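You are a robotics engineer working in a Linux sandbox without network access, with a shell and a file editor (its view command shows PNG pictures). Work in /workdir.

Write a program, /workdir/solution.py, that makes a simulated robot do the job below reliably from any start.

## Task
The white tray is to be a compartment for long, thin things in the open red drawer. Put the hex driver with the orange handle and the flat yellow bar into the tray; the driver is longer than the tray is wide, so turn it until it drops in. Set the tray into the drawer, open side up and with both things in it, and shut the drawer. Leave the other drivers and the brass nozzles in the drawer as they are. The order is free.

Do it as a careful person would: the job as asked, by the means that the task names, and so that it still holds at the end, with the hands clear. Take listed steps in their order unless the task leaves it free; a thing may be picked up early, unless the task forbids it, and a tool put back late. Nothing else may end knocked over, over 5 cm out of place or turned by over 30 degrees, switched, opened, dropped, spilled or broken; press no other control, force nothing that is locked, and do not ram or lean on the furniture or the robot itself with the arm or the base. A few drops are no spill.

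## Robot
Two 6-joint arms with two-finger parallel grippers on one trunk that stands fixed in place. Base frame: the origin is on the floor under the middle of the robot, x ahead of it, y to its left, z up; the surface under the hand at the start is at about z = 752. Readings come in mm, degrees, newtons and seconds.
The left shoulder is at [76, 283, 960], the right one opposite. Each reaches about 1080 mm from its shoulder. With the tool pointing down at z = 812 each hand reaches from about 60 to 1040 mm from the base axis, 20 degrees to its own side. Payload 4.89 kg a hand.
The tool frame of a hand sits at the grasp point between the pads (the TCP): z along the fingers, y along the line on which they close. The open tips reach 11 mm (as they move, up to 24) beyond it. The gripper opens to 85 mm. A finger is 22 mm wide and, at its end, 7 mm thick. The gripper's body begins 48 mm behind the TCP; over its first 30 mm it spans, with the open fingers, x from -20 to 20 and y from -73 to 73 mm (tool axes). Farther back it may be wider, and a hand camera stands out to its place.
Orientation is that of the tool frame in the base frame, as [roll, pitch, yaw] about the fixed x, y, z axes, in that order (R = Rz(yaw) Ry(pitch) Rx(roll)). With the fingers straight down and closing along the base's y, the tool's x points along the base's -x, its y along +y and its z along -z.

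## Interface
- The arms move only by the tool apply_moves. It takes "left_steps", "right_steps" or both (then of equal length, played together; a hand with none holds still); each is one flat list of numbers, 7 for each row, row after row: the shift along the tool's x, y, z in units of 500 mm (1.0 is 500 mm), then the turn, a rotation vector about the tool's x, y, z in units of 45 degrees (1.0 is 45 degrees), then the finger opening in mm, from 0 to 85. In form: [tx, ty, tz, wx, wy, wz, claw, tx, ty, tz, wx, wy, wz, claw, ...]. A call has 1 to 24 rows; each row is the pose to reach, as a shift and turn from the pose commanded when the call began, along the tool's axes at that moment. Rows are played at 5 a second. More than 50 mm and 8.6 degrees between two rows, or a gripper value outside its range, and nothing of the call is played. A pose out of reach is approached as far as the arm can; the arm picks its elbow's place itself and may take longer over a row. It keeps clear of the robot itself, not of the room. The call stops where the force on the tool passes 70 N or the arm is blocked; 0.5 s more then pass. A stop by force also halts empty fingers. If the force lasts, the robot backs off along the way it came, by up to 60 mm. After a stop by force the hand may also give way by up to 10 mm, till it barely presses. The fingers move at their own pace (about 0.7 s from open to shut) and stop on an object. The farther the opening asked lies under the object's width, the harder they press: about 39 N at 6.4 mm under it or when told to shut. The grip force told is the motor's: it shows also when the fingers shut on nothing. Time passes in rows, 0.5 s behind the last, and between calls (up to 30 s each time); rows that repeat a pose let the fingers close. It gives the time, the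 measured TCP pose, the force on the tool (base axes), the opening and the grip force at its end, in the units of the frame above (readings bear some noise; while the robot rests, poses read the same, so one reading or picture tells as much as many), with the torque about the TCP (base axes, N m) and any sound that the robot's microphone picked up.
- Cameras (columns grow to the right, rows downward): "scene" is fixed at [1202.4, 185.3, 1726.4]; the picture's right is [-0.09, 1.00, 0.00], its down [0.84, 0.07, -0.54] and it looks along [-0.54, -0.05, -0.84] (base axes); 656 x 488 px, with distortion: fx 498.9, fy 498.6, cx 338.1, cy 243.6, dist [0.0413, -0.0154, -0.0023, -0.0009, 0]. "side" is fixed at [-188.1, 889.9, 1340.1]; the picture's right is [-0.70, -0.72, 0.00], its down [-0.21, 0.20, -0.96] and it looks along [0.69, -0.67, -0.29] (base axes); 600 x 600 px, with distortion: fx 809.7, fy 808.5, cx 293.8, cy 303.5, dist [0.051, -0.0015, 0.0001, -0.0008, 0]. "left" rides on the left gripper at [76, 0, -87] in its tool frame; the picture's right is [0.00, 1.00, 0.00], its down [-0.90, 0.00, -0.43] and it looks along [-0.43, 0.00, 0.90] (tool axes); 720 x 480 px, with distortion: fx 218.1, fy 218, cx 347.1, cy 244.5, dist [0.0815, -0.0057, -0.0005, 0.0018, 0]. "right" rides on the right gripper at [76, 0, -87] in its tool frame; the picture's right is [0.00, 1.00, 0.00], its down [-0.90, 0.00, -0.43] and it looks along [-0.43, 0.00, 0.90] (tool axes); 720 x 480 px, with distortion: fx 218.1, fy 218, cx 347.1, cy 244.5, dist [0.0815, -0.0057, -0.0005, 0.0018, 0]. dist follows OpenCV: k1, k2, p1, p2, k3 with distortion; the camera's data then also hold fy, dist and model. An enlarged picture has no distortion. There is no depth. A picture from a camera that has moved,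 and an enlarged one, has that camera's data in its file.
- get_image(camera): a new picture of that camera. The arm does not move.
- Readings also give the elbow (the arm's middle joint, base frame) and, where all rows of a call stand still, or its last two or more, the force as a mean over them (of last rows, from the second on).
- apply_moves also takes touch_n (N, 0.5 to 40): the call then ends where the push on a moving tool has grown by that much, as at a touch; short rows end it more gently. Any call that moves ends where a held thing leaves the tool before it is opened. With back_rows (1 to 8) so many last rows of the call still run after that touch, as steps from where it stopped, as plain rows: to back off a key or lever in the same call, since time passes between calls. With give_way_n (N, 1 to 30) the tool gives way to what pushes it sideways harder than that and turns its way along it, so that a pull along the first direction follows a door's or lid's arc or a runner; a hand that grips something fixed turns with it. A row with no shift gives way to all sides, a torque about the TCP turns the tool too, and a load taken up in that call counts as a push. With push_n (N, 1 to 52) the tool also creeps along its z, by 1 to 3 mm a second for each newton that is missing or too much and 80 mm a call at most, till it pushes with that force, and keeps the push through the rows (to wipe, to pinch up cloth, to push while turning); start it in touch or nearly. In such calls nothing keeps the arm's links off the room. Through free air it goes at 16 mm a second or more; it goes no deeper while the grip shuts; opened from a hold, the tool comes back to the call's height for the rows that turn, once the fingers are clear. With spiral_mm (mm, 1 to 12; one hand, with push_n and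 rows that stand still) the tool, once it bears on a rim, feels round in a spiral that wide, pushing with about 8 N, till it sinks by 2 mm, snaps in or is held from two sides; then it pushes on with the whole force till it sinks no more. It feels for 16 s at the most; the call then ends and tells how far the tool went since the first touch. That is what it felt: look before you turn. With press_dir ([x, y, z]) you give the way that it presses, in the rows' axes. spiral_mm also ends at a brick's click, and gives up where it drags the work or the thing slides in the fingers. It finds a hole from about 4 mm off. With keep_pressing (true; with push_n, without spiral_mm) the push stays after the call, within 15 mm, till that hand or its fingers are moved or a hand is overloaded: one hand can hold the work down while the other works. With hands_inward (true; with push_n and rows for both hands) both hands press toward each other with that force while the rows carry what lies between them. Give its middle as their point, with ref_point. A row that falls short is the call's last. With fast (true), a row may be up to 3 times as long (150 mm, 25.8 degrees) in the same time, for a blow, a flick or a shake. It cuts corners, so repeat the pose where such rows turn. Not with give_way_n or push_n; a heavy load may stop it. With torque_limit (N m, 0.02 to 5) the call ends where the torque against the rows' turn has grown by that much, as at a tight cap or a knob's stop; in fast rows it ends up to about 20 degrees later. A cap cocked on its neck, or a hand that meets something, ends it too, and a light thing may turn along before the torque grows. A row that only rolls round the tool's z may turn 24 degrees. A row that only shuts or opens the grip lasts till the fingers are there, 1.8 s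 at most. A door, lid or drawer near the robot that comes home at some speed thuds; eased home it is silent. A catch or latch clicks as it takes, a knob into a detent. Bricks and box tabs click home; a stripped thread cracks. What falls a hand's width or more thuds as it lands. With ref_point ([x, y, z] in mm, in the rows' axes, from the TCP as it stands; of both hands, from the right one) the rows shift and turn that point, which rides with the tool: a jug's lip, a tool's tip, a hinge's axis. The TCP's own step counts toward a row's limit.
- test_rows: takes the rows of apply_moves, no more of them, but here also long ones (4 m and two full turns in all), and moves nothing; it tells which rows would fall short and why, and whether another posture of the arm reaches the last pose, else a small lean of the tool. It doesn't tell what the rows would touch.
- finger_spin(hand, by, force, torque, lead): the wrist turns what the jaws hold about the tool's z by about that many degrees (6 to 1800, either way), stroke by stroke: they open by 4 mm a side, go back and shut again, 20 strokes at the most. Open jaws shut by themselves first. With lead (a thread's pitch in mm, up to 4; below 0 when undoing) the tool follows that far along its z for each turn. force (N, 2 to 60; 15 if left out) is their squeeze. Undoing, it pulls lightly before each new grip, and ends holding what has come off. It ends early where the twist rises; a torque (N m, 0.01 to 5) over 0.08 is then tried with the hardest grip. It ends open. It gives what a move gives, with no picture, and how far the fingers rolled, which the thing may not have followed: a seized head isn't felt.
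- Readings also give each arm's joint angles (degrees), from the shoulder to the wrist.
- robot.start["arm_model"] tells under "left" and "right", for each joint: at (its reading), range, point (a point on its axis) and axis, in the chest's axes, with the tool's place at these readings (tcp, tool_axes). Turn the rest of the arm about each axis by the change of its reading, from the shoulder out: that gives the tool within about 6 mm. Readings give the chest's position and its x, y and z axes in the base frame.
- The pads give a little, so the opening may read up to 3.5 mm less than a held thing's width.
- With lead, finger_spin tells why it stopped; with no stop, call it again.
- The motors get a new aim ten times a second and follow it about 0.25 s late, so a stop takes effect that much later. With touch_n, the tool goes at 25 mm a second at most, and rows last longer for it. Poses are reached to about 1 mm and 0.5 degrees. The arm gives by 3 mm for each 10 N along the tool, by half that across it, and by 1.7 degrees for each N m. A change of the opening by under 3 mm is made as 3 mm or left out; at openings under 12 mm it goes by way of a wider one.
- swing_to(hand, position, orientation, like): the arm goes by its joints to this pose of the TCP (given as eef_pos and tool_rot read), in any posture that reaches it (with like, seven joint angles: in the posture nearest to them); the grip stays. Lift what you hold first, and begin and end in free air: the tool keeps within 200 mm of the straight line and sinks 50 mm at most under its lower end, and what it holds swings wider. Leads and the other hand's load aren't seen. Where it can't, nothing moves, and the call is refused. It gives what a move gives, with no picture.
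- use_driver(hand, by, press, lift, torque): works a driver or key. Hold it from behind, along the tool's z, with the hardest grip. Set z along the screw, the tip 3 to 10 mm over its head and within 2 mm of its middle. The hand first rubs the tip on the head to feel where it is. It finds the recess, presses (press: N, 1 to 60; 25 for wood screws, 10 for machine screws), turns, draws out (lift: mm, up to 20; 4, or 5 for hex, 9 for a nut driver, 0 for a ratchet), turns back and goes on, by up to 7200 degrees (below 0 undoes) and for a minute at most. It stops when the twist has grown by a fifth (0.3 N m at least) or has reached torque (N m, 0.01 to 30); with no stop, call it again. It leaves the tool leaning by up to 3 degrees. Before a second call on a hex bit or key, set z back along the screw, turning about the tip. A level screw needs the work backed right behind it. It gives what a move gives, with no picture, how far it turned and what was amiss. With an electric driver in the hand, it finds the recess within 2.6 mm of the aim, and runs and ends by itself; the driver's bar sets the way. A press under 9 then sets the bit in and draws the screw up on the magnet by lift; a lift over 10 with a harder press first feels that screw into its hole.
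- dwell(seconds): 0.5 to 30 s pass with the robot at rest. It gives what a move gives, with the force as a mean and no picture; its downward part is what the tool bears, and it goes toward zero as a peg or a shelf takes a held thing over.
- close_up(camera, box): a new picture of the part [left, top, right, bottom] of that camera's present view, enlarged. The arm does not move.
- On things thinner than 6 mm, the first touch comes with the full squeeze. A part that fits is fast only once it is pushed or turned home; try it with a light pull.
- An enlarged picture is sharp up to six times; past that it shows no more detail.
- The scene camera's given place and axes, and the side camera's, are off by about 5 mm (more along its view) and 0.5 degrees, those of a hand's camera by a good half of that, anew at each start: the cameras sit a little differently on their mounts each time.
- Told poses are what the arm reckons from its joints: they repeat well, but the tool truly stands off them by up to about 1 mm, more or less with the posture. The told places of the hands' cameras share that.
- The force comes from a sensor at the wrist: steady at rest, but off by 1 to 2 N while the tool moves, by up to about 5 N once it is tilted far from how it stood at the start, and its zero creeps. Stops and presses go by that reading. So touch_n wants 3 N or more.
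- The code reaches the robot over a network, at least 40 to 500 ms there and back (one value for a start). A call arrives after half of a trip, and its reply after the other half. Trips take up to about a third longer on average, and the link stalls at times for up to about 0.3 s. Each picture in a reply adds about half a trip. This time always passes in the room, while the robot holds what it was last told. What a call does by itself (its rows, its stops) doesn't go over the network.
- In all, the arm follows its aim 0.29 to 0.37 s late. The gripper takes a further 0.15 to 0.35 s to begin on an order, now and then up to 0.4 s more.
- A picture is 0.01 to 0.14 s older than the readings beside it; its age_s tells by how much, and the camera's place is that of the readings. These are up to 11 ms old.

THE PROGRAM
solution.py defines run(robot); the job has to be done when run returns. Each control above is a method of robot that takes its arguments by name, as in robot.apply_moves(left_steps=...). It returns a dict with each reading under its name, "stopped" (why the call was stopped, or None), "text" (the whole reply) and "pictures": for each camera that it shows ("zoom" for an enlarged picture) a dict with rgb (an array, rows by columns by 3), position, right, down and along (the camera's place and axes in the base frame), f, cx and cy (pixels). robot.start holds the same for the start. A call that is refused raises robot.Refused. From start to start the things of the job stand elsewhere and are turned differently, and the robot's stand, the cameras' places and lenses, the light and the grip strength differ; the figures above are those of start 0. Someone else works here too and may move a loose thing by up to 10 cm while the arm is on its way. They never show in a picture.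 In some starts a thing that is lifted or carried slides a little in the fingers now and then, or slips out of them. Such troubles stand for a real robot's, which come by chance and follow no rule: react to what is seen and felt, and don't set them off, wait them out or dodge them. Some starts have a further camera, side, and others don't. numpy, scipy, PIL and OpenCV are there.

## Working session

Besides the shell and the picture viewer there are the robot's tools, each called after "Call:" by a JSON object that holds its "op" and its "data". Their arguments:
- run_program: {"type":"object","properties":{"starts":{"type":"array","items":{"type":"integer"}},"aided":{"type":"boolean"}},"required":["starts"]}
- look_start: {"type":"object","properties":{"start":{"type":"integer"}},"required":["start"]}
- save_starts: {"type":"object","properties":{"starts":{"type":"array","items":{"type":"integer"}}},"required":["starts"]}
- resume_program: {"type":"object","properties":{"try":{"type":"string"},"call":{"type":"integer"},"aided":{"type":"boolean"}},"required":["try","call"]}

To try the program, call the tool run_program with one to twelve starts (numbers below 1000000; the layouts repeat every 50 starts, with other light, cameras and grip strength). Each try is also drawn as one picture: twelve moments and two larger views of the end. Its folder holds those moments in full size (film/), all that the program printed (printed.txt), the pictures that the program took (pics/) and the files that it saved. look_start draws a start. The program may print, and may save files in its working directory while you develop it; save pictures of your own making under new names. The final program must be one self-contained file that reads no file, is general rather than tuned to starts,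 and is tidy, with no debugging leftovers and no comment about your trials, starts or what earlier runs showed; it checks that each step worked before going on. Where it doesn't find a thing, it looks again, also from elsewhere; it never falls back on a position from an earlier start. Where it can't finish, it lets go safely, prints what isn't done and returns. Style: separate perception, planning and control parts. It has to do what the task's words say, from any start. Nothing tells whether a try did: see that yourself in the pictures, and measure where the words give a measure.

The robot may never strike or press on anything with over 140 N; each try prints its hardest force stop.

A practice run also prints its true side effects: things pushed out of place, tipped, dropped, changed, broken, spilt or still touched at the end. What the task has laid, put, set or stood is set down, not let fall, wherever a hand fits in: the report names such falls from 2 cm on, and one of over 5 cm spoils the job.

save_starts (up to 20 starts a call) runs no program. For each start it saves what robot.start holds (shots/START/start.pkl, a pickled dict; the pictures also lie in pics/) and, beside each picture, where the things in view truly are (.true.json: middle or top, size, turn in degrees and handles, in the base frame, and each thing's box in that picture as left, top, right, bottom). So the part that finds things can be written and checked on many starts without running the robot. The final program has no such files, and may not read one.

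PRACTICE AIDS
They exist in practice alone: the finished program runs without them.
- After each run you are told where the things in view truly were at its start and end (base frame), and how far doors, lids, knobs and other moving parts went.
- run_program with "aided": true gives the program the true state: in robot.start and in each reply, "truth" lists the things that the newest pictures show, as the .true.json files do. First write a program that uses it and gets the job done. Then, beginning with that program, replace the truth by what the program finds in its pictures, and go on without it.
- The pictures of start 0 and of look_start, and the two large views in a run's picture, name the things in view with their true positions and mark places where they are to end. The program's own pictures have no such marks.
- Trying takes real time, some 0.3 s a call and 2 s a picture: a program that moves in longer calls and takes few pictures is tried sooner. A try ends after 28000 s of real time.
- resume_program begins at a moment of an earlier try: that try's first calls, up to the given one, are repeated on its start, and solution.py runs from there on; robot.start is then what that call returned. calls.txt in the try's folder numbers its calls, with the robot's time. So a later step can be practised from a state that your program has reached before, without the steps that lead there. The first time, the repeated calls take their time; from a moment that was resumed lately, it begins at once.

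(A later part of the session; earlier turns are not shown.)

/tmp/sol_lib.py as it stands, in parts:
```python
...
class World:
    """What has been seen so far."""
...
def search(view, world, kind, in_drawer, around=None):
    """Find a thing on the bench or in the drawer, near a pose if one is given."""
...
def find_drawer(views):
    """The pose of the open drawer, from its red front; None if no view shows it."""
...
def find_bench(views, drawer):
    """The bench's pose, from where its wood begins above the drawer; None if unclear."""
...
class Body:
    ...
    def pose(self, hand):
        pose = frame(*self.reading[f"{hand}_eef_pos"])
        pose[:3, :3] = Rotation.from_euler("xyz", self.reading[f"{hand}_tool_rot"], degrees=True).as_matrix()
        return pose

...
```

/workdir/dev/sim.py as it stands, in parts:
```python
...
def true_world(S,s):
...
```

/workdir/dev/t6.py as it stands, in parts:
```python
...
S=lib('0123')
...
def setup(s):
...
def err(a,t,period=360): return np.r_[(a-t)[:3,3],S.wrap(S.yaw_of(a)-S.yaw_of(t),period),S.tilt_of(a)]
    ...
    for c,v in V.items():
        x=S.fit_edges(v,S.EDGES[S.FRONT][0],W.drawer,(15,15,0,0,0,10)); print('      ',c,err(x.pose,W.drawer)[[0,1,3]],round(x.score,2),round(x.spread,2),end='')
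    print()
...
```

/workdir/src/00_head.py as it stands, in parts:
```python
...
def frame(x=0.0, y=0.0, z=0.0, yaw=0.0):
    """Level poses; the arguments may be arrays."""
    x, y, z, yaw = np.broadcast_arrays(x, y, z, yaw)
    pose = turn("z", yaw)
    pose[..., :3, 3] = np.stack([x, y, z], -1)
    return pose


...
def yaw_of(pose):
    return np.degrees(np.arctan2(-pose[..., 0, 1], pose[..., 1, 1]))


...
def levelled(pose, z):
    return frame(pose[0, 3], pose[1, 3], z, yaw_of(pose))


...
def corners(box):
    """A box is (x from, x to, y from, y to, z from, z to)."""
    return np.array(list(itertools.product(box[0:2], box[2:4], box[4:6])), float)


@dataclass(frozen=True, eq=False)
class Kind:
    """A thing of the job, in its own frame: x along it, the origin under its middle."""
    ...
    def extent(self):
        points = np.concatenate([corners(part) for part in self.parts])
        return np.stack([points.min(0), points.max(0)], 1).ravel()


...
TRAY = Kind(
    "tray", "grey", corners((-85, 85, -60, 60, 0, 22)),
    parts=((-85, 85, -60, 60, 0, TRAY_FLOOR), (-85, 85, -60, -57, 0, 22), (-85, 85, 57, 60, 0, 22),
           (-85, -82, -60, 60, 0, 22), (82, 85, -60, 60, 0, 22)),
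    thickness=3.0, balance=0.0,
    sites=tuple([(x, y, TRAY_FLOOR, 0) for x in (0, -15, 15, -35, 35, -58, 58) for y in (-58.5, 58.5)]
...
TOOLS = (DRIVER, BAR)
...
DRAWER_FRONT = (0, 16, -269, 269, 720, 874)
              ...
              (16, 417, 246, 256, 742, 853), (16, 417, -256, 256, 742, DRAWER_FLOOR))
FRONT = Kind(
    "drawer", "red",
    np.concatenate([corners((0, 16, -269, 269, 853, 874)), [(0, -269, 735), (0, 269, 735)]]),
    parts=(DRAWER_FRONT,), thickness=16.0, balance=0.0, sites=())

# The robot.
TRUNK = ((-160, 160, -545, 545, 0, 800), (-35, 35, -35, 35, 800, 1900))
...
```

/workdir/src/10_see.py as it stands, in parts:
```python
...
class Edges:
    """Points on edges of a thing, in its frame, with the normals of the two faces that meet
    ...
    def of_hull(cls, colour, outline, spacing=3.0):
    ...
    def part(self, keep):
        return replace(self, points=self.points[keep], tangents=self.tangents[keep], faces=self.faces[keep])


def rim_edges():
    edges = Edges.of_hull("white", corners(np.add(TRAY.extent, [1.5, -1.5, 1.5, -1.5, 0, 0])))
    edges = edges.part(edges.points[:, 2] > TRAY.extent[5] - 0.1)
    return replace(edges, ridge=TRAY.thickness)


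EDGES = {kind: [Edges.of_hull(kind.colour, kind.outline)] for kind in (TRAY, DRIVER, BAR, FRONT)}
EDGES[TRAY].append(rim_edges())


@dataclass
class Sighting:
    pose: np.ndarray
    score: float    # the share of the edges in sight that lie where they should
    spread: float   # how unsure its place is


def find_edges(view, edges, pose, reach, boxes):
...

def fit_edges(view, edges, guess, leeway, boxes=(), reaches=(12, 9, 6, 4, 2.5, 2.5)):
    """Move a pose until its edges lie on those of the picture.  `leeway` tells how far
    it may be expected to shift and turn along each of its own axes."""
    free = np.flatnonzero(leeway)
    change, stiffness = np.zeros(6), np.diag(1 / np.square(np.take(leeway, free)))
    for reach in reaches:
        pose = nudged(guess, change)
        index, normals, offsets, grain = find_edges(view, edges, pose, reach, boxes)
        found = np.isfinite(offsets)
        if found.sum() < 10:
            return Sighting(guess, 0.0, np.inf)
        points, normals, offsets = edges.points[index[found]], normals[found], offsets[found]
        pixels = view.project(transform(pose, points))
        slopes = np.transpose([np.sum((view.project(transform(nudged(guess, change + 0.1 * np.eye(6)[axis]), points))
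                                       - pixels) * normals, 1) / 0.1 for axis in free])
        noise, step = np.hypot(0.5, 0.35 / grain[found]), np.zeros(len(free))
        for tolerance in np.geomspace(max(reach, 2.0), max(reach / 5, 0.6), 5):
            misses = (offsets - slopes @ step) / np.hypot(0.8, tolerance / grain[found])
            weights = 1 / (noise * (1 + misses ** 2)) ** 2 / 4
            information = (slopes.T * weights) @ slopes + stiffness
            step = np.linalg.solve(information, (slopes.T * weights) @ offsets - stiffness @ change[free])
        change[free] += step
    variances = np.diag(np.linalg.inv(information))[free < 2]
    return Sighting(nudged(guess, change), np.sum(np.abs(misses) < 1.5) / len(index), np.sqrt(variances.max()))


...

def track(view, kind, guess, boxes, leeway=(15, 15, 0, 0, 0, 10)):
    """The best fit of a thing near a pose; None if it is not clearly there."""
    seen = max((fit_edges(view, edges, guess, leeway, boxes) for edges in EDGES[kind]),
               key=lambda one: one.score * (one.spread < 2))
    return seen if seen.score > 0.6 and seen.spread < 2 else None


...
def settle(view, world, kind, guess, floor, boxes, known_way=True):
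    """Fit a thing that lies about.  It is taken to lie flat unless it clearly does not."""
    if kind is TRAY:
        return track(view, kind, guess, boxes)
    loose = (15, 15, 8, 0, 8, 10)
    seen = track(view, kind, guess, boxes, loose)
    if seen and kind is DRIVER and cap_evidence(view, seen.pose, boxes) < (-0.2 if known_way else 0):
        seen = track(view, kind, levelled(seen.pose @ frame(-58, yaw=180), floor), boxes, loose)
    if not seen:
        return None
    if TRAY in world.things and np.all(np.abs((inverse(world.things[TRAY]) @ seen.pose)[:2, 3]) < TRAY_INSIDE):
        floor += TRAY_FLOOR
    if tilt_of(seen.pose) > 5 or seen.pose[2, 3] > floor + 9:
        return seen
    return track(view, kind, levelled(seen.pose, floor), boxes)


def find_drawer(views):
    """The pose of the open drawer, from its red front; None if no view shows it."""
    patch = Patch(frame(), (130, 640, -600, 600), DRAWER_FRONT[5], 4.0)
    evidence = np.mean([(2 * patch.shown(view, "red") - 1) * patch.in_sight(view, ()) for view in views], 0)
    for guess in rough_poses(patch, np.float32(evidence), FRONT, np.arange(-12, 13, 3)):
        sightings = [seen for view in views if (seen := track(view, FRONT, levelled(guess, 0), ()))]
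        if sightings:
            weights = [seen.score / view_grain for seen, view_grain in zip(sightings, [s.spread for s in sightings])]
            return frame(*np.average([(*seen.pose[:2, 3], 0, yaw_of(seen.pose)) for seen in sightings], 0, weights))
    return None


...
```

View /workdir/v/t7.png

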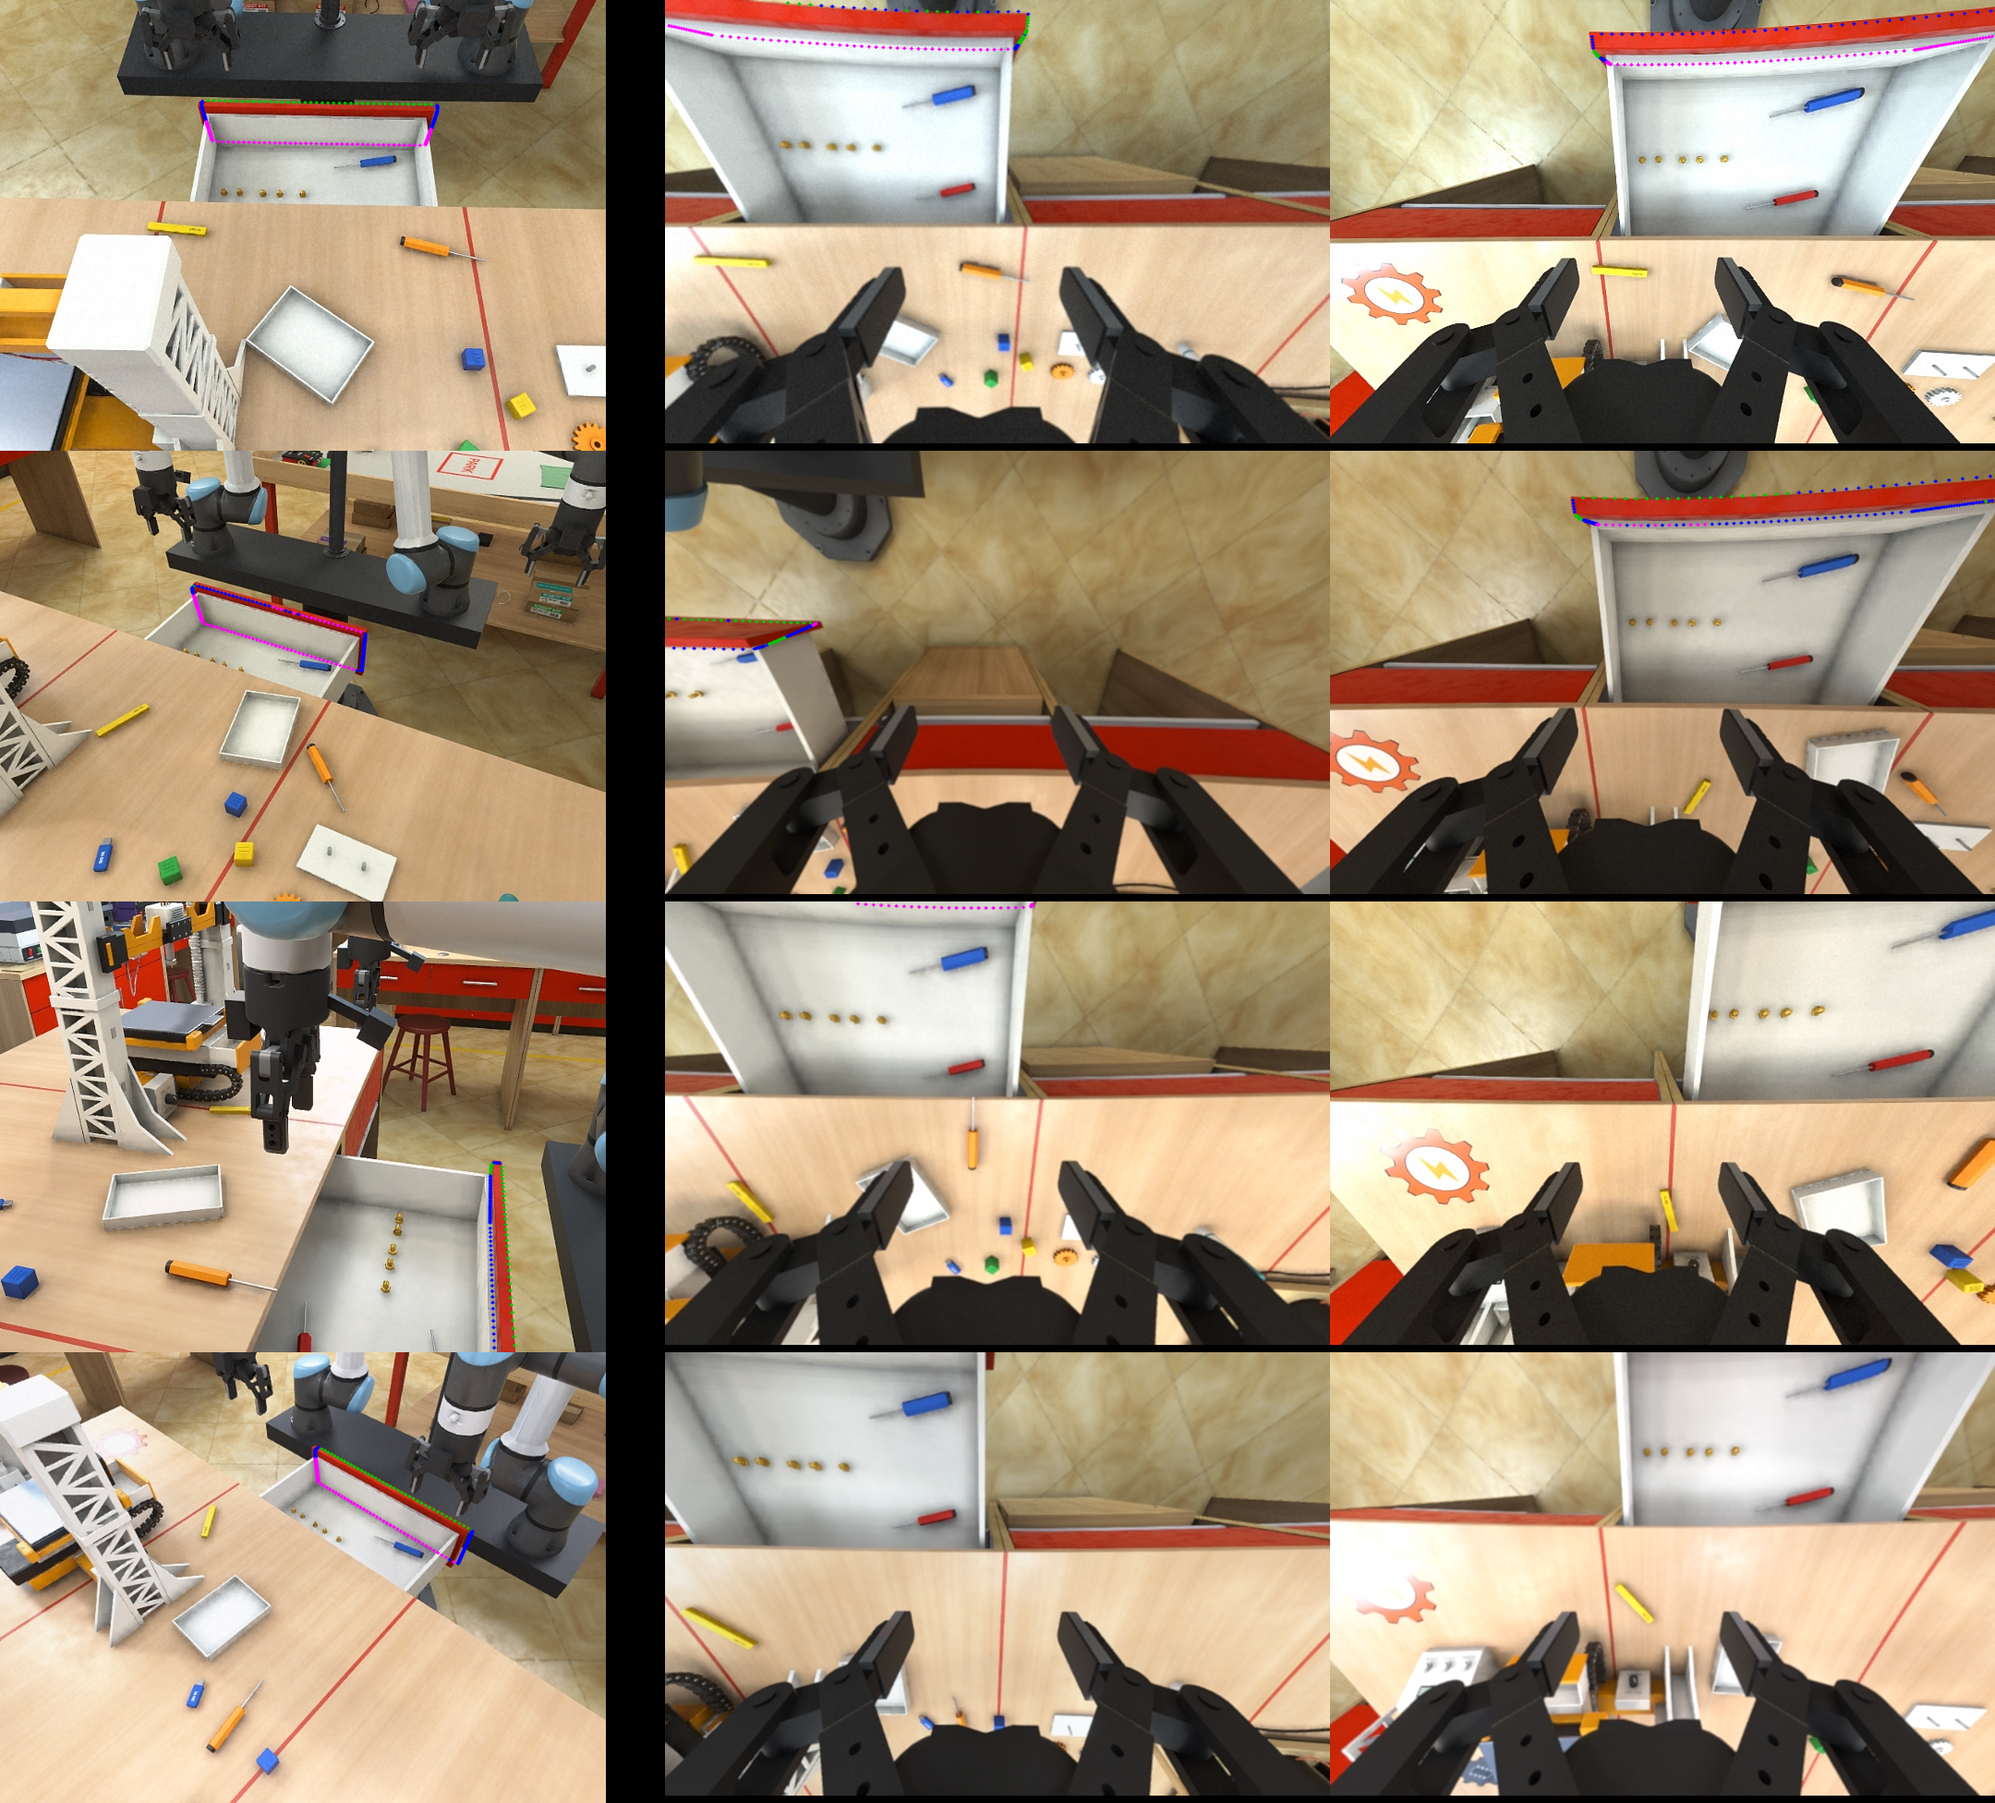

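```bash
cd /workdir; python3 - <<'E'
h=open('src/00_head.py').read()
a=h.index('FRONT = Kind('); b=h.index('# The robot.')
h=h[:a]+'''FRONT = Kind("drawer", "red", corners((0, 16, -269, 269, 853, 874)), (DRAWER_FRONT,), 16.0, 0.0, sites=())

'''+h[b:]
open('src/00_head.py','w').write(h)
p=open('src/10_see.py').read()
a=p.index('def rim_edges'); b=p.index('@dataclass\nclass Sighting')
p=p[:a]+'''def rim_edges():
    """The tray's rim, which still shows where the ground is as grey as the tray."""
    edges = Edges.of_hull("white", corners(np.add(TRAY.extent, [1.5, -1.5, 1.5, -1.5, 0, 0])))
    return replace(edges.part(edges.points[:, 2] > TRAY.extent[5] - 0.1), ridge=TRAY.thickness)


def front_edges():
    """The part of the drawer's front that stands above its box; outside, the red goes on."""
    edges = Edges.of_hull(FRONT.colour, FRONT.outline)
    return edges.part(np.any(edges.points[:, ::2] > FRONT.outline.min(0)[::2] + [15, 0.1], 1))


EDGES = {kind: [Edges.of_hull(kind.colour, kind.outline)] for kind in (TRAY, *TOOLS)} | {FRONT: [front_edges()]}
EDGES[TRAY].append(rim_edges())


'''+p[b:]
a=p.index('        sightings = [seen for view in views if (seen := track(view, FRONT'); b=p.index('    return None\n\n\ndef find_bench')
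p=p[:a]+'''        sightings = [track(view, FRONT, levelled(guess, 0), (), reach=28) for view in views]
        found = [((*seen.pose[:2, 3], 0, yaw_of(seen.pose)), 1 / seen.spread ** 2) for seen in sightings if seen]
        if found:
            return frame(*np.average([place for place, _ in found], 0, [weight for _, weight in found]))
'''+p[b:]
p=p.replace("boxes=(), reaches=(12, 9, 6, 4, 2.5, 2.5)):","boxes=(), reach=12.0):").replace("    for reach in reaches:\n","    for reach in (*np.geomspace(reach, 2.5, 6), 2.5):\n")
p=p.replace("leeway=(15, 15, 0, 0, 0, 10)):","leeway=(15, 15, 0, 0, 0, 10), reach=12.0):").replace("fit_edges(view, edges, guess, leeway, boxes) for","fit_edges(view, edges, guess, leeway, boxes, reach) for")
open('src/10_see.py','w').write(p)
E
cd dev; sed -i 's/(15,15,0,0,0,10)); print/(15,15,0,0,0,10),(),28); print/' t6.py; python3 t6.py
```

```text
0 {'right': array([-2.8, -0.4, -1.8]), 'left': array([-2. , -1.2, -3.1])} drawer [-1.1  0.5 -0. ] bench [-0.1  0.5] 0.4
       scene [-6.  -0.3 -0.3] 0.88 0.73       right [-0.4  4.  -0.3] 0.94 0.71       left [ 0.2 -3.1  0.5] 1.0 0.62       side [ 4.5  5.4 -0.2] 0.71 1.11
1 {'right': array([-3.3,  0.3,  4. ]), 'left': array([ 1.9, -0.4, -0.4])} drawer [-1.2 -0.9  0.2] bench [0.8 0.2] 0.4
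       scene [ 5.1 -4.1 -0. ] 0.61 1.63       right [-2.3 -0.9  0.2] 1.0 0.47       left [ 1.3 -1.4  0.5] 1.0 0.68       side [-7.9  3.8 -0.3] 0.92 1.46
2 {'right': array([ 0.1,  0.1, -3. ]), 'left': array([0.4, 0.9, 5.4])} drawer [-0.5 -3.3  0.1] bench [ 1.5 -2.5] 0.4
       scene [ 0.3 -7.1  0.2] 0.92 0.56       right [-1.4 -1.7  0.3] 1.0 0.63       left [-0.5  1.  -0.2] 0.95 0.73       side [-6.5 -2.6 -2.1] 0.46 1.39
3 {'right': array([ 1.6,  3.1, -4. ]), 'left': array([-2.5,  2.2,  9.8])} drawer [ 0.2 -3.3 -0.1] bench [ 2.2 -3.9] 0.4
       scene [ 2.6 -7.8 -0. ] 0.92 0.51       right [-2.8 -2.9  0.1] 0.89 0.56       left [-0.7 -1.5 -0.3] 0.84 0.49       side [ 3.7  7.4 -0.5] 0.8 1.09
4 {'right': array([ 0.8,  1.3, -0.1]), 'left': array([-2.9, -0.7,  6.5])} drawer [-4.5  1.5  0. ] bench [-1.5  1.6] 0.4
       scene [-15.6   3.8   0.2] 0.9 0.91       right [-0.1 -0.5 -0.1] 0.81 0.61       left [0. 0. 0.] 0.0 inf       side [-3.1  4.   0.2] 0.86 0.96
5 {'right': array([  1.1,  -0. , -13. ]), 'left': array([ 2.4,  2.2, -2.6])} drawer [-4.5 -2.6 -0. ] bench [-0.5 -2.8] 0.4
       scene [-7.6 -6.   0. ] 0.88 0.69       right [-1.6 -1.4 -0.2] 0.59 0.6       left [-3.6 -2.4 -0.3] 0.79 0.87       side [-0.1  3.2  0.1] 0.85 0.91
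6 {'right': array([ 0.8, -0.6, -2.9]), 'left': array([-1.5, -0.3,  2.2])} drawer [-3.6 -5.2 -0.1] bench [-1.6 -5.6] 0.4
       scene [-8.  -6.8 -0.1] 0.84 0.5       right [-2.8 -2.7  0.2] 0.98 0.53       left [-0.3 -2.9  0.4] 0.6 0.74       side [ 3.9 -6.4 -0.5] 0.9 0.7
7 {'right': array([-2. ,  1.2,  0.5]), 'left': None} drawer [-0.2  0.3 -0.2] bench [11.8 -0.8] 0.4
       scene [-18.3  -8.4   0.3] 0.81 1.21       right [ 0.6 -1.9 -0.4] 0.98 0.55       left [-4.1  0.1 -0.2] 1.0 4.41       side [5.4 7.8 0. ] 0.82 0.75
8 {'right': array([ 3.1,  1.2, -3.3]), 'left': array([ 1.6,  0.1, -3.3])} drawer [-16.1   3.2   0.3] bench [-2.1  5. ] 0.4
       scene [-21.1   3.4   0.4] 0.79 0.71       right [0. 0. 0.] 0.0 inf       left [-2.8 -1.3 -0.4] 1.0 0.73       side [-5.5  2.6  0.2] 0.93 1.04
9 {'right': array([-0.4, -1.8, -0.8]), 'left': array([-1. ,  0.3,  3.3])} drawer [ 2.6  1.1 -0.1] bench [-0.4  0.4] 0.4
       scene [ 1.3 -6.1 -0.1] 0.83 3.56       right [ 0.2 -1.9 -0.2] 1.0 0.48       left [0. 0. 0.] 0.0 inf       side [8.6 8.7 0. ] 0.83 0.76
10 {'right': None, 'left': array([ 0.5,  2.5, -0.4])} drawer [1.5 0.6 0.1] bench [-1.5  1. ] 0.4
       scene [6.8 0.2 0.6] 0.99 1.01       right [ 0.7  2.  -0.3] 1.0 0.73       left [-0.8 -0.9  0.2] 1.0 0.81       side [ 1.7 -4.1 -1.7] 0.56 1.6
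11 {'right': array([-5.4, -3.1, -1.7]), 'left': array([-2.8,  1.2,  0.5])} drawer [-2.9  1.7 -0.1] bench [-2.9  1. ] 0.4
       scene [-16.9  16.6  -0.9] 0.96 1.99       right [0. 0. 0.] 0.0 inf       left [-2.  -0.7 -0.2] 0.83 0.59       side [-1.3  5.1  0.2] 0.88 1.13
12 {'right': None, 'left': None} drawer [-4.5 -3.1  0.1] bench [ 4.5 -2.8] 0.4
       scene [-15.  -10.3   0.2] 0.9 1.01       right [ 1.9 -1.9  0.2] 0.73 0.72       left [ -0.5 -13.8  -0.2] 0.8 0.86       side [ 5.9 11.2 -0.1] 1.0 1.44
13 {'right': array([ 4.2,  2.3, -2.7]), 'left': None} drawer [-3.2 -3.   0.1] bench [-5.2 -2.7] 0.4
       scene [-3.5 -0.6 -0.1] 0.86 1.21       right [-3.  -2.6  0.1] 0.69 0.6       left [ 3.3 -3.4 -0.3] 1.0 8.97       side [-3.8 -5.6  0.1] 1.0 0.99
14 {'right': array([-0.7,  2.8,  3. ]), 'left': array([ 0.8,  2.1, -3.9])} drawer [ 3.4 -2.1 -0.3] bench [ 8.4 -3.5] 0.4
       scene [ 9.6 -1.9 -0.1] 1.0 0.55       right [-1.  -2.2  0.1] 0.86 0.64       left [-5.3 -2.7 -1.3] 0.67 0.81       side [ 7.2 -1.8 -0.1] 0.86 0.97
15 {'right': array([ 3.3,  0.2, -3.3]), 'left': array([-2.2,  0.6,  2.5])} drawer [-0.8  2.2  0.1] bench [-0.8  2.6] 0.4
       scene [-0.3 -6.8 -0.1] 0.64 1.65       right [0. 0. 0.] 0.0 inf       left [0. 0. 0.] 0.0 inf       side [-1.   5.7  0.1] 0.86 1.0
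16 {'right': array([1.6, 1.4, 0.6]), 'left': array([0.1, 5.3, 5.5])} drawer [-6.6 -2.4 -0.3] bench [ 0.3 -4. ] 0.4
       scene [-33.7   3.   -0.1] 0.83 0.83       right [ 1.1 -2.1 -0.4] 0.89 0.69       left [-1.7 -1.4 -0.4] 0.74 0.62       side [  6.9 -16.4  -0.2] 0.86 1.14
17 {'right': array([-3.9,  2.1,  2.6]), 'left': array([ 1.3, -0.2, -2.2])} drawer [-2.5  0.6 -0.1] bench [-0.5  0.2] 0.4
       scene [-9.9  5.  -0.1] 1.0 0.82       right [-0.7 -0.5 -0.2] 0.66 0.58       left [-1.7 -1.8 -0. ] 0.91 0.58       side [0.2 3.4 0.1] 0.98 0.89
18 {'right': None, 'left': array([-2.3,  1.4,  2.5])} drawer [-5.5 -1.8  0.1] bench [-1.5 -1.4] 0.4
       scene [-10.   -0.1  -0.1] 0.9 0.77       right [-7.4 -2.2  0.3] 0.98 0.53       left [-1.  -1.9 -0.3] 0.86 0.72       side [ 2.6 -1.3  0.4] 0.98 1.19
19 {'right': array([-2.8,  2. ,  5.2]), 'left': None} drawer [-4.8  2.4 -0. ] bench [-1.8  2.1] 0.4
       scene [-17.6   9.2  -0. ] 1.0 0.67       right [-0.9 -1.4 -0.3] 0.67 0.6       left [-3.6  0.5  0. ] 0.98 0.5       side [1.2 3.6 0.1] 1.0 0.7
20 {'right': array([ 0.3,  0.7, -0.5]), 'left': array([-2.2,  0. ,  1.4])} drawer [ -2.8 -14.8   0.4] bench [  1.2 -12.7] 0.4
       scene [ -2.8 -14.4   0.4] 0.99 1.15       right [0. 0. 0.] 0.0 inf       left [0. 0. 0.] 0.0 inf       side [ 3.2  3.9 -0.2] 0.62 2.69
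21 {'right': array([ 2.5,  0.1, -2.8]), 'left': array([-2.4,  0.2,  3.4])} drawer [-0.6  3.8 -0.1] bench [-2.6  3.2] 0.4
       scene [ 2.   1.  -0.2] 0.96 1.08       right [ 0.1  8.9 -0.2] 0.94 0.76       left [-1.6  0.4 -0. ] 1.0 0.82       side [-4.8  0.5 -0.1] 1.0 1.51
22 {'right': array([-0.4,  3.1,  3.8]), 'left': array([-3.3,  1.6,  2.9])} drawer [-3.4  1.2  0.1] bench [-1.4  1.7] 0.4
       scene [-21.7  -7.2  -0.2] 0.83 0.86       right [-2.1 -0.6  0.2] 0.88 0.58       left [0. 0. 0.] 0.0 inf       side [3.4 6.7 0.1] 0.91 0.57
23 {'right': array([-5.2,  3.8,  8.1]), 'left': None} drawer [-0.7  2.3  0. ] bench [0.3 2.4] 0.4
       scene [-9.  -3.7  0.4] 0.96 1.17       right [0. 0. 0.] 0.0 inf       left [-0.9  3.9 -0.1] 0.85 0.6       side [3.7 2.2 0. ] 0.86 0.77
24 {'right': array([-0.2,  2.1,  0.2]), 'left': array([ 1.5,  2.9, -3.3])} drawer [-0.3 -1.2 -0.1] bench [ 3.7 -1.8] 0.4
       scene [ 3.5 -2.   1.1] 0.99 0.7       right [ 1.1 -0.7 -0.4] 0.79 0.54       left [-5.4 -0.9 -0.7] 1.0 0.57       side [ 1.6 -2.3 -0. ] 0.98 0.86
25 {'right': array([-1.6,  1.6, -0.1]), 'left': None} drawer [-0.   0.2  0.1] bench [5.  0.8] 0.4
       scene [ 7.  -2.8  0.3] 1.0 1.48       right [-0.4 -0.7  0.2] 0.59 0.46       left [-4.7 -4.  -0.1] 0.94 0.75       side [ 5.5 11.   0.1] 0.85 0.9
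26 {'right': array([-0.1,  0.2, -0.6]), 'left': array([-2.3,  2. , -0.9])} drawer [-21.6   1.    0. ] bench [-0.6  1.1] 0.4
       scene [-31.5  -5.7   0. ] 0.87 0.81       right [0. 0. 0.] 0.0 inf       left [-0.1  0.4  0.1] 1.0 0.7       side [ 0.2 15.2  0.5] 0.75 1.21
27 {'right': None, 'left': array([-2.4,  2.6,  3.3])} drawer [ 3.3  0.9 -0. ] bench [11.3  0.9] 0.4
       scene [16.2 -0.9 -1. ] 0.67 1.58       right [ 1.5 -0.8 -0.1] 1.0 0.75       left [ 0.5 -1.7  0. ] 1.0 0.71       side [5.2 5.3 0.3] 0.85 0.7
28 {'right': array([-2.7,  0.5, -1.8]), 'left': array([-0.5,  0.1, -1.2])} drawer [-3.  -1.8 -0.1] bench [-1.  -2.1] 0.4
       scene [-16.7 -10.3  -0.5] 0.87 0.96       right [-1.9 -1.  -0.1] 1.0 0.52       left [0.  0.4 0.2] 0.76 0.6       side [ 1.  -1.2 -0.1] 1.0 1.35
29 {'right': array([-1. ,  0.8, -2.1]), 'left': array([-0.5, -0.6,  0.6])} drawer [-1.8 -0.4  0.4] bench [-1.8  1.9] 0.4
       scene [ 5.1 -2.7  0.5] 0.94 0.75       right [-5.5 -2.6  0.9] 1.0 0.51       left [-2.   1.2 -0.1] 1.0 0.56       side [0.5 6.9 0.4] 0.88 1.04
[-0.7  1.   0.2] [2.2 1.5 3.8] 50
```

```bash
cd /workdir/dev; cat > t8.py <<'E'
from t6 import *
for s in map(int,sys.argv[1:]):
    t=time.time(); st,b,arms,V,sh=setup(s); W=true_world(S,s)
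    w=S.World(); w.drawer=S.find_drawer(list(V.values())); w.bench=S.find_bench(list(V.values()),w.drawer)
    for k in (S.TRAY,S.DRIVER,S.BAR):
        o=f'{s:2d} {k.name:6s}'
        for c,v in V.items():
            x=S.search(v,w,k,False)
            if x is None: o+=f' | {c:5s}'+' '*38
            else:
                e=err(x.pose,W.things[k],360 if k is S.DRIVER else 180)
                o+=f' | {c:5s} '+' '.join(f'{a:5.1f}' for a in e)+f' {x.score:.2f} {x.spread:.1f}'[:9]
        print(o)
    print('   t',round(time.time()-t,1),flush=True)
E
python3 t8.py $(seq 0 14) > /tmp/a.txt & python3 t8.py $(seq 15 29) > /tmp/b.txt; wait; cat /tmp/a.txt /tmp/b.txt
```

```text
 0 tray   | scene   2.2  -3.7   0.0  -0.7   0.0 0.98 0.3 | right  -2.7  -2.8   0.0  -0.3   0.0 0.97 1.1 | left   -0.9   0.3   0.0   0.5   0.0 1.00 0.6 | side   -2.9  13.6   0.0  -0.9   0.0 0.68 0.9
 0 driver | scene   3.4  -6.6  -5.5  -1.9   6.3 1.00 1.5 | right                                       | left                                        | side                                       
 0 bar    | scene                                       | right                                       | left                                        | side                                       
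   t 3.9
 1 tray   | scene   6.2  -2.7   0.0   0.4   0.0 0.89 0.3 | right   0.3   1.8   0.0   0.5   0.0 0.96 0.3 | left    1.5   0.9   0.0   1.2   0.0 0.95 0.3 | side   15.0 -25.7   0.0  -0.1   0.0 1.00 0.7
 1 driver | scene                                       | right                                       | left                                        | side                                       
 1 bar    | scene                                       | right                                       | left                                        | side                                       
   t 3.8
 2 tray   | scene   2.7  -4.2   0.0   0.5   0.0 1.00 0.2 | right  29.7  22.1   0.0  90.0   0.0 0.89 1.0 | left    1.2  -2.7   0.0   0.2   0.0 1.00 0.5 | side    0.3   2.1   0.0  -1.3   0.0 0.89 0.6
 2 driver | scene                                       | right                                       | left                                        | side                                       
 2 bar    | scene                                       | right                                       | left                                        | side                                       
   t 3.7
 3 tray   | scene   3.0  -4.7   0.0   0.4   0.0 1.00 0.2 | right -38.9  -6.6   0.0 -89.4   0.0 0.86 0.6 | left    5.8  -3.2   0.0  -0.2   0.0 0.98 0.6 | side    2.8   2.4   0.0  -0.0   0.0 0.93 0.7
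 3 driver | scene                                       | right                                       | left                                        | side                                       
 3 bar    | scene                                       | right                                       | left                                        | side                                       
   t 3.8
 4 tray   | scene  -5.7  -0.2   0.0   0.3   0.0 1.00 0.4 | right  31.8  14.8   0.0 -89.7   0.0 0.86 1.3 | left   22.0  -7.0   0.0   0.1   0.0 0.87 0.7 | side   -4.1   2.1   0.0   0.8   0.0 0.82 0.4
 4 driver | scene                                       | right                                       | left                                        | side                                       
 4 bar    | scene                                       | right                                       | left                                        | side                                       
   t 3.6
 5 tray   | scene   0.6  -7.7   0.0   0.1   0.0 1.00 0.2 | right                                       | left   -3.1  -1.7   0.0   0.0   0.0 0.98 0.5 | side   -3.7   0.5   0.0   0.1   0.0 0.99 1.2
 5 driver | scene                                       | right                                       | left                                        | side                                       
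 5 bar    | scene                                       | right                                       | left                                        | side                                       
   t 3.8
 6 tray   | scene  -2.3  -6.7   0.0   0.4   0.0 0.99 0.2 | right  -2.0  -0.5   0.0   0.1   0.0 1.00 0.3 | left    1.3  -3.9   0.0  -0.3   0.0 0.98 0.5 | side    5.0  -8.5   0.0   0.4   0.0 0.96 1.1
 6 driver | scene                                       | right                                       | left                                        | side                                       
 6 bar    | scene                                       | right                                       | left                                        | side                                       
   t 3.8
 7 tray   | scene  -5.4  -1.3   0.0  -0.2   0.0 0.93 0.3 | right   5.0  -3.7   0.0  -0.4   0.0 0.95 0.4 | left                                        | side    9.9  12.2   0.0   0.5   0.0 1.00 0.7
 7 driver | scene                                       | right                                       | left                                        | side                                       
 7 bar    | scene                                       | right                                       | left                                        | side                                       
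   t 3.5
 8 tray   | scene -12.8   2.8   0.0   0.7   0.0 1.00 0.2 | right  -1.5  37.6   0.0 -89.5   0.0 0.74 0.9 | left    4.2  -4.7   0.0   1.8   0.0 0.70 0.6 | side  -22.7  17.3   0.0  -0.2   0.0 0.68 1.2
 8 driver | scene                                       | right                                       | left                                        | side                                       
 8 bar    | scene                                       | right                                       | left                                        | side                                       
   t 3.6
 9 tray   | scene  -0.4   0.9   0.0  -0.1   0.0 0.98 0.4 | right  27.2  18.7   0.0 -88.1   0.0 0.71 1.9 | left                                        | side    3.6   4.0   0.0  -2.4   0.0 0.77 1.2
 9 driver | scene                                       | right                                       | left                                        | side                                       
 9 bar    | scene                                       | right                                       | left                                        | side                                       
   t 3.7
10 tray   | scene   7.1   2.5   0.0  -1.2   0.0 1.00 0.5 | right  -1.9 -15.1   0.0  -1.4   0.0 0.61 0.7 | left   -1.2  -2.9   0.0  -1.4   0.0 0.85 0.7 | side    9.5   9.8   0.0  -5.4   0.0 0.80 1.3
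10 driver | scene                                       | right                                       | left                                        | side                                       
10 bar    | scene                                       | right                                       | left                                        | side                                       
   t 3.8
11 tray   | scene -18.9   5.8   0.0   1.0   0.0 0.62 0.5 | right                                       | left    2.0  -0.4   0.0  -0.4   0.0 0.93 0.6 | side  -13.9  -7.8   0.0   0.7   0.0 0.71 1.2
11 driver | scene                                       | right                                       | left                                        | side                                       
11 bar    | scene                                       | right                                       | left                                        | side                                       
   t 3.7
12 tray   | scene  -3.3  -3.4   0.0  -0.1   0.0 1.00 0.2 | right                                       | left   13.2 -10.5   0.0   0.4   0.0 0.93 1.0 | side                                       
12 driver | scene                                       | right                                       | left                                        | side                                       
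12 bar    | scene                                       | right                                       | left                                        | side                                       
   t 3.6
13 tray   | scene  -8.8   0.8   0.0  -0.1   0.0 0.82 0.5 | right  -7.5  -0.1   0.0  -0.3   0.0 0.71 0.9 | left                                        | side  -16.9 -14.8   0.0  -0.1   0.0 0.73 0.6
13 driver | scene                                       | right                                       | left                                        | side                                       
13 bar    | scene                                       | right                                       | left                                        | side                                       
   t 3.7
14 tray   | scene  10.3  -3.3   0.0  -0.1   0.0 1.00 0.3 | right   0.7   1.1   0.0   0.3   0.0 1.00 0.8 | left    9.6 -42.5   0.0  89.8   0.0 1.00 0.8 | side    7.7  -5.3   0.0   0.0   0.0 1.00 0.6
14 driver | scene                                       | right                                       | left                                        | side                                       
14 bar    | scene                                       | right                                       | left                                        | side                                       
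   t 3.9
15 tray   | scene   0.8  -0.2   0.0  -0.0   0.0 0.98 0.4 | right   0.2  -0.9   0.0  -0.3   0.0 0.93 0.4 | left    1.7  -4.1   0.0  -0.2   0.0 0.96 0.4 | side    2.9   6.6   0.0   0.3   0.0 1.00 0.7
15 driver | scene                                       | right                                       | left                                        | side                                       
15 bar    | scene                                       | right                                       | left                                        | side                                       
   t 3.7
16 tray   | scene -15.9  -0.7   0.0   0.1   0.0 0.95 0.2 | right   0.1  -4.6   0.0  -0.3   0.0 0.96 0.5 | left    3.8  -4.5   0.0  -0.0   0.0 0.99 0.6 | side   21.3 -26.2   0.0   0.6   0.0 0.97 1.2
16 driver | scene                                       | right                                       | left                                        | side                                       
16 bar    | scene                                       | right                                       | left                                        | side                                       
   t 3.7
17 tray   | scene  -3.2   3.0   0.0  -0.0   0.0 1.00 0.3 | right   4.0  -0.6   0.0  -0.3   0.0 1.00 0.5 | left    1.3  -0.8   0.0   0.4   0.0 0.99 0.4 | side    0.5   4.0   0.0  -1.1   0.0 0.90 0.7
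17 driver | scene                                       | right                                       | left                                        | side                                       
17 bar    | scene                                       | right                                       | left                                        | side                                       
   t 3.7
18 tray   | scene  -4.0   0.3   0.0  -0.6   0.0 1.00 0.3 | right  -5.2   2.8   0.0   0.2   0.0 0.92 0.4 | left    5.0  -4.5   0.0  -1.8   0.0 0.89 0.7 | side    7.5  -0.5   0.0  -0.2   0.0 1.00 0.5
18 driver | scene                                       | right                                       | left                                        | side                                       
18 bar    | scene                                       | right                                       | left                                        | side                                       
   t 3.9
19 tray   | scene -11.4   6.7   0.0   0.1   0.0 0.96 0.3 | right   0.8  -0.1   0.0   0.0   0.0 1.00 0.3 | left    1.7  -1.2   0.0   0.4   0.0 0.99 0.3 | side   -3.5  -7.2   0.0  -2.1   0.0 0.62 1.2
19 driver | scene                                       | right                                       | left                                        | side                                       
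19 bar    | scene                                       | right                                       | left                                        | side                                       
   t 3.8
20 tray   | scene  -0.8  -5.1   0.0   0.7   0.0 0.94 0.4 | right   2.7  -0.0   0.0   1.8   0.0 0.81 0.7 | left   19.8 -28.7   0.0 -89.5   0.0 0.98 1.0 | side    9.7   5.9   0.0  -0.4   0.0 1.00 1.0
20 driver | scene                                       | right                                       | left                                        | side                                       
20 bar    | scene                                       | right                                       | left                                        | side                                       
   t 3.7
21 tray   | scene   0.9  -0.7   0.0   0.7   0.0 1.00 0.4 | right  -1.2  -0.6   0.0   0.8   0.0 0.88 0.7 | left   -3.7   1.1   0.0   0.2   0.0 0.81 0.7 | side  -10.1  -8.5   0.0  -0.0   0.0 0.71 0.4
21 driver | scene                                       | right                                       | left                                        | side                                       
21 bar    | scene                                       | right                                       | left                                        | side                                       
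   t 3.9
22 tray   | scene  -4.0  -6.1   0.0   0.2   0.0 0.99 0.3 | right  -1.9   4.5   0.0  -0.0   0.0 0.94 0.4 | left   -3.0  -2.3   0.0   0.6   0.0 0.82 1.4 | side    1.6   8.9   0.0   0.2   0.0 0.72 0.7
22 driver | scene                                       | right                                       | left                                        | side                                       
22 bar    | scene                                       | right                                       | left                                        | side                                       
   t 3.7
23 tray   | scene   0.2  -1.1   0.0   0.1   0.0 1.00 0.2 | right  20.3  32.3   0.0  90.0   0.0 1.00 0.5 | left                                        | side   -6.2  -7.6   0.0   0.8   0.0 0.93 1.0
23 driver | scene                                       | right                                       | left                                        | side                                       
23 bar    | scene                                       | right                                       | left                                        | side                                       
   t 3.6
24 tray   | scene   8.3   3.4   0.0   1.0   0.0 1.00 0.2 | right   2.2  -2.2   0.0  -0.0   0.0 1.00 0.4 | left   -1.1  -5.0   0.0   0.1   0.0 0.94 0.3 | side    3.2  -4.6   0.0  -0.1   0.0 1.00 0.4
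24 driver | scene                                       | right                                       | left                                        | side                                       
24 bar    | scene                                       | right                                       | left                                        | side                                       
   t 3.7
25 tray   | scene  12.7  -8.7   0.0  -2.7   0.0 0.82 0.9 | right -31.4 -13.9   0.0  89.6   0.0 0.98 1.0 | left   -0.9  -4.2   0.0   0.4   0.0 0.97 0.7 | side    5.1   5.4   0.0  -1.6   0.0 0.91 0.8
25 driver | scene                                       | right                                       | left                                        | side                                       
25 bar    | scene                                       | right                                       | left                                        | side                                       
   t 3.9
26 tray   | scene -17.6 -10.0   0.0   0.4   0.0 0.95 0.3 | right  -1.0  -3.5   0.0   0.3   0.0 0.88 0.4 | left    0.6   1.8   0.0   0.5   0.0 0.66 0.6 | side    0.1   9.6   0.0   0.2   0.0 0.78 0.9
26 driver | scene                                       | right                                       | left                                        | side                                       
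26 bar    | scene                                       | right                                       | left                                        | side                                       
   t 3.9
27 tray   | scene  11.6 -21.1   0.0  -1.5   0.0 1.00 0.5 | right  -6.0  -4.2   0.0  -0.1   0.0 0.75 0.7 | left                                        | side    4.6   3.9   0.0  -0.1   0.0 1.00 0.9
27 driver | scene                                       | right                                       | left                                        | side                                       
27 bar    | scene                                       | right                                       | left                                        | side                                       
   t 3.7
28 tray   | scene  -8.9 -12.0   0.0  -0.1   0.0 0.82 0.3 | right   0.8  -1.7   0.0   0.8   0.0 0.63 0.6 | left   -0.5   0.3   0.0   0.2   0.0 0.80 0.8 | side   -0.4  -4.9   0.0   0.0   0.0 0.98 0.6
28 driver | scene                                       | right                                       | left                                        | side                                       
28 bar    | scene                                       | right                                       | left                                        | side                                       
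   t 3.9
29 tray   | scene   0.3  -0.6   0.0   0.6   0.0 1.00 0.3 | right  -3.1   9.7   0.0   1.1   0.0 0.97 0.6 | left   15.9 -10.5   0.0   0.2   0.0 0.86 0.7 | side  -10.8   5.1   0.0   1.6   0.0 0.67 1.7
29 driver | scene                                       | right                                       | left                                        | side                                       
29 bar    | scene                                       | right                                       | left                                        | side                                       
   t 4.0
```

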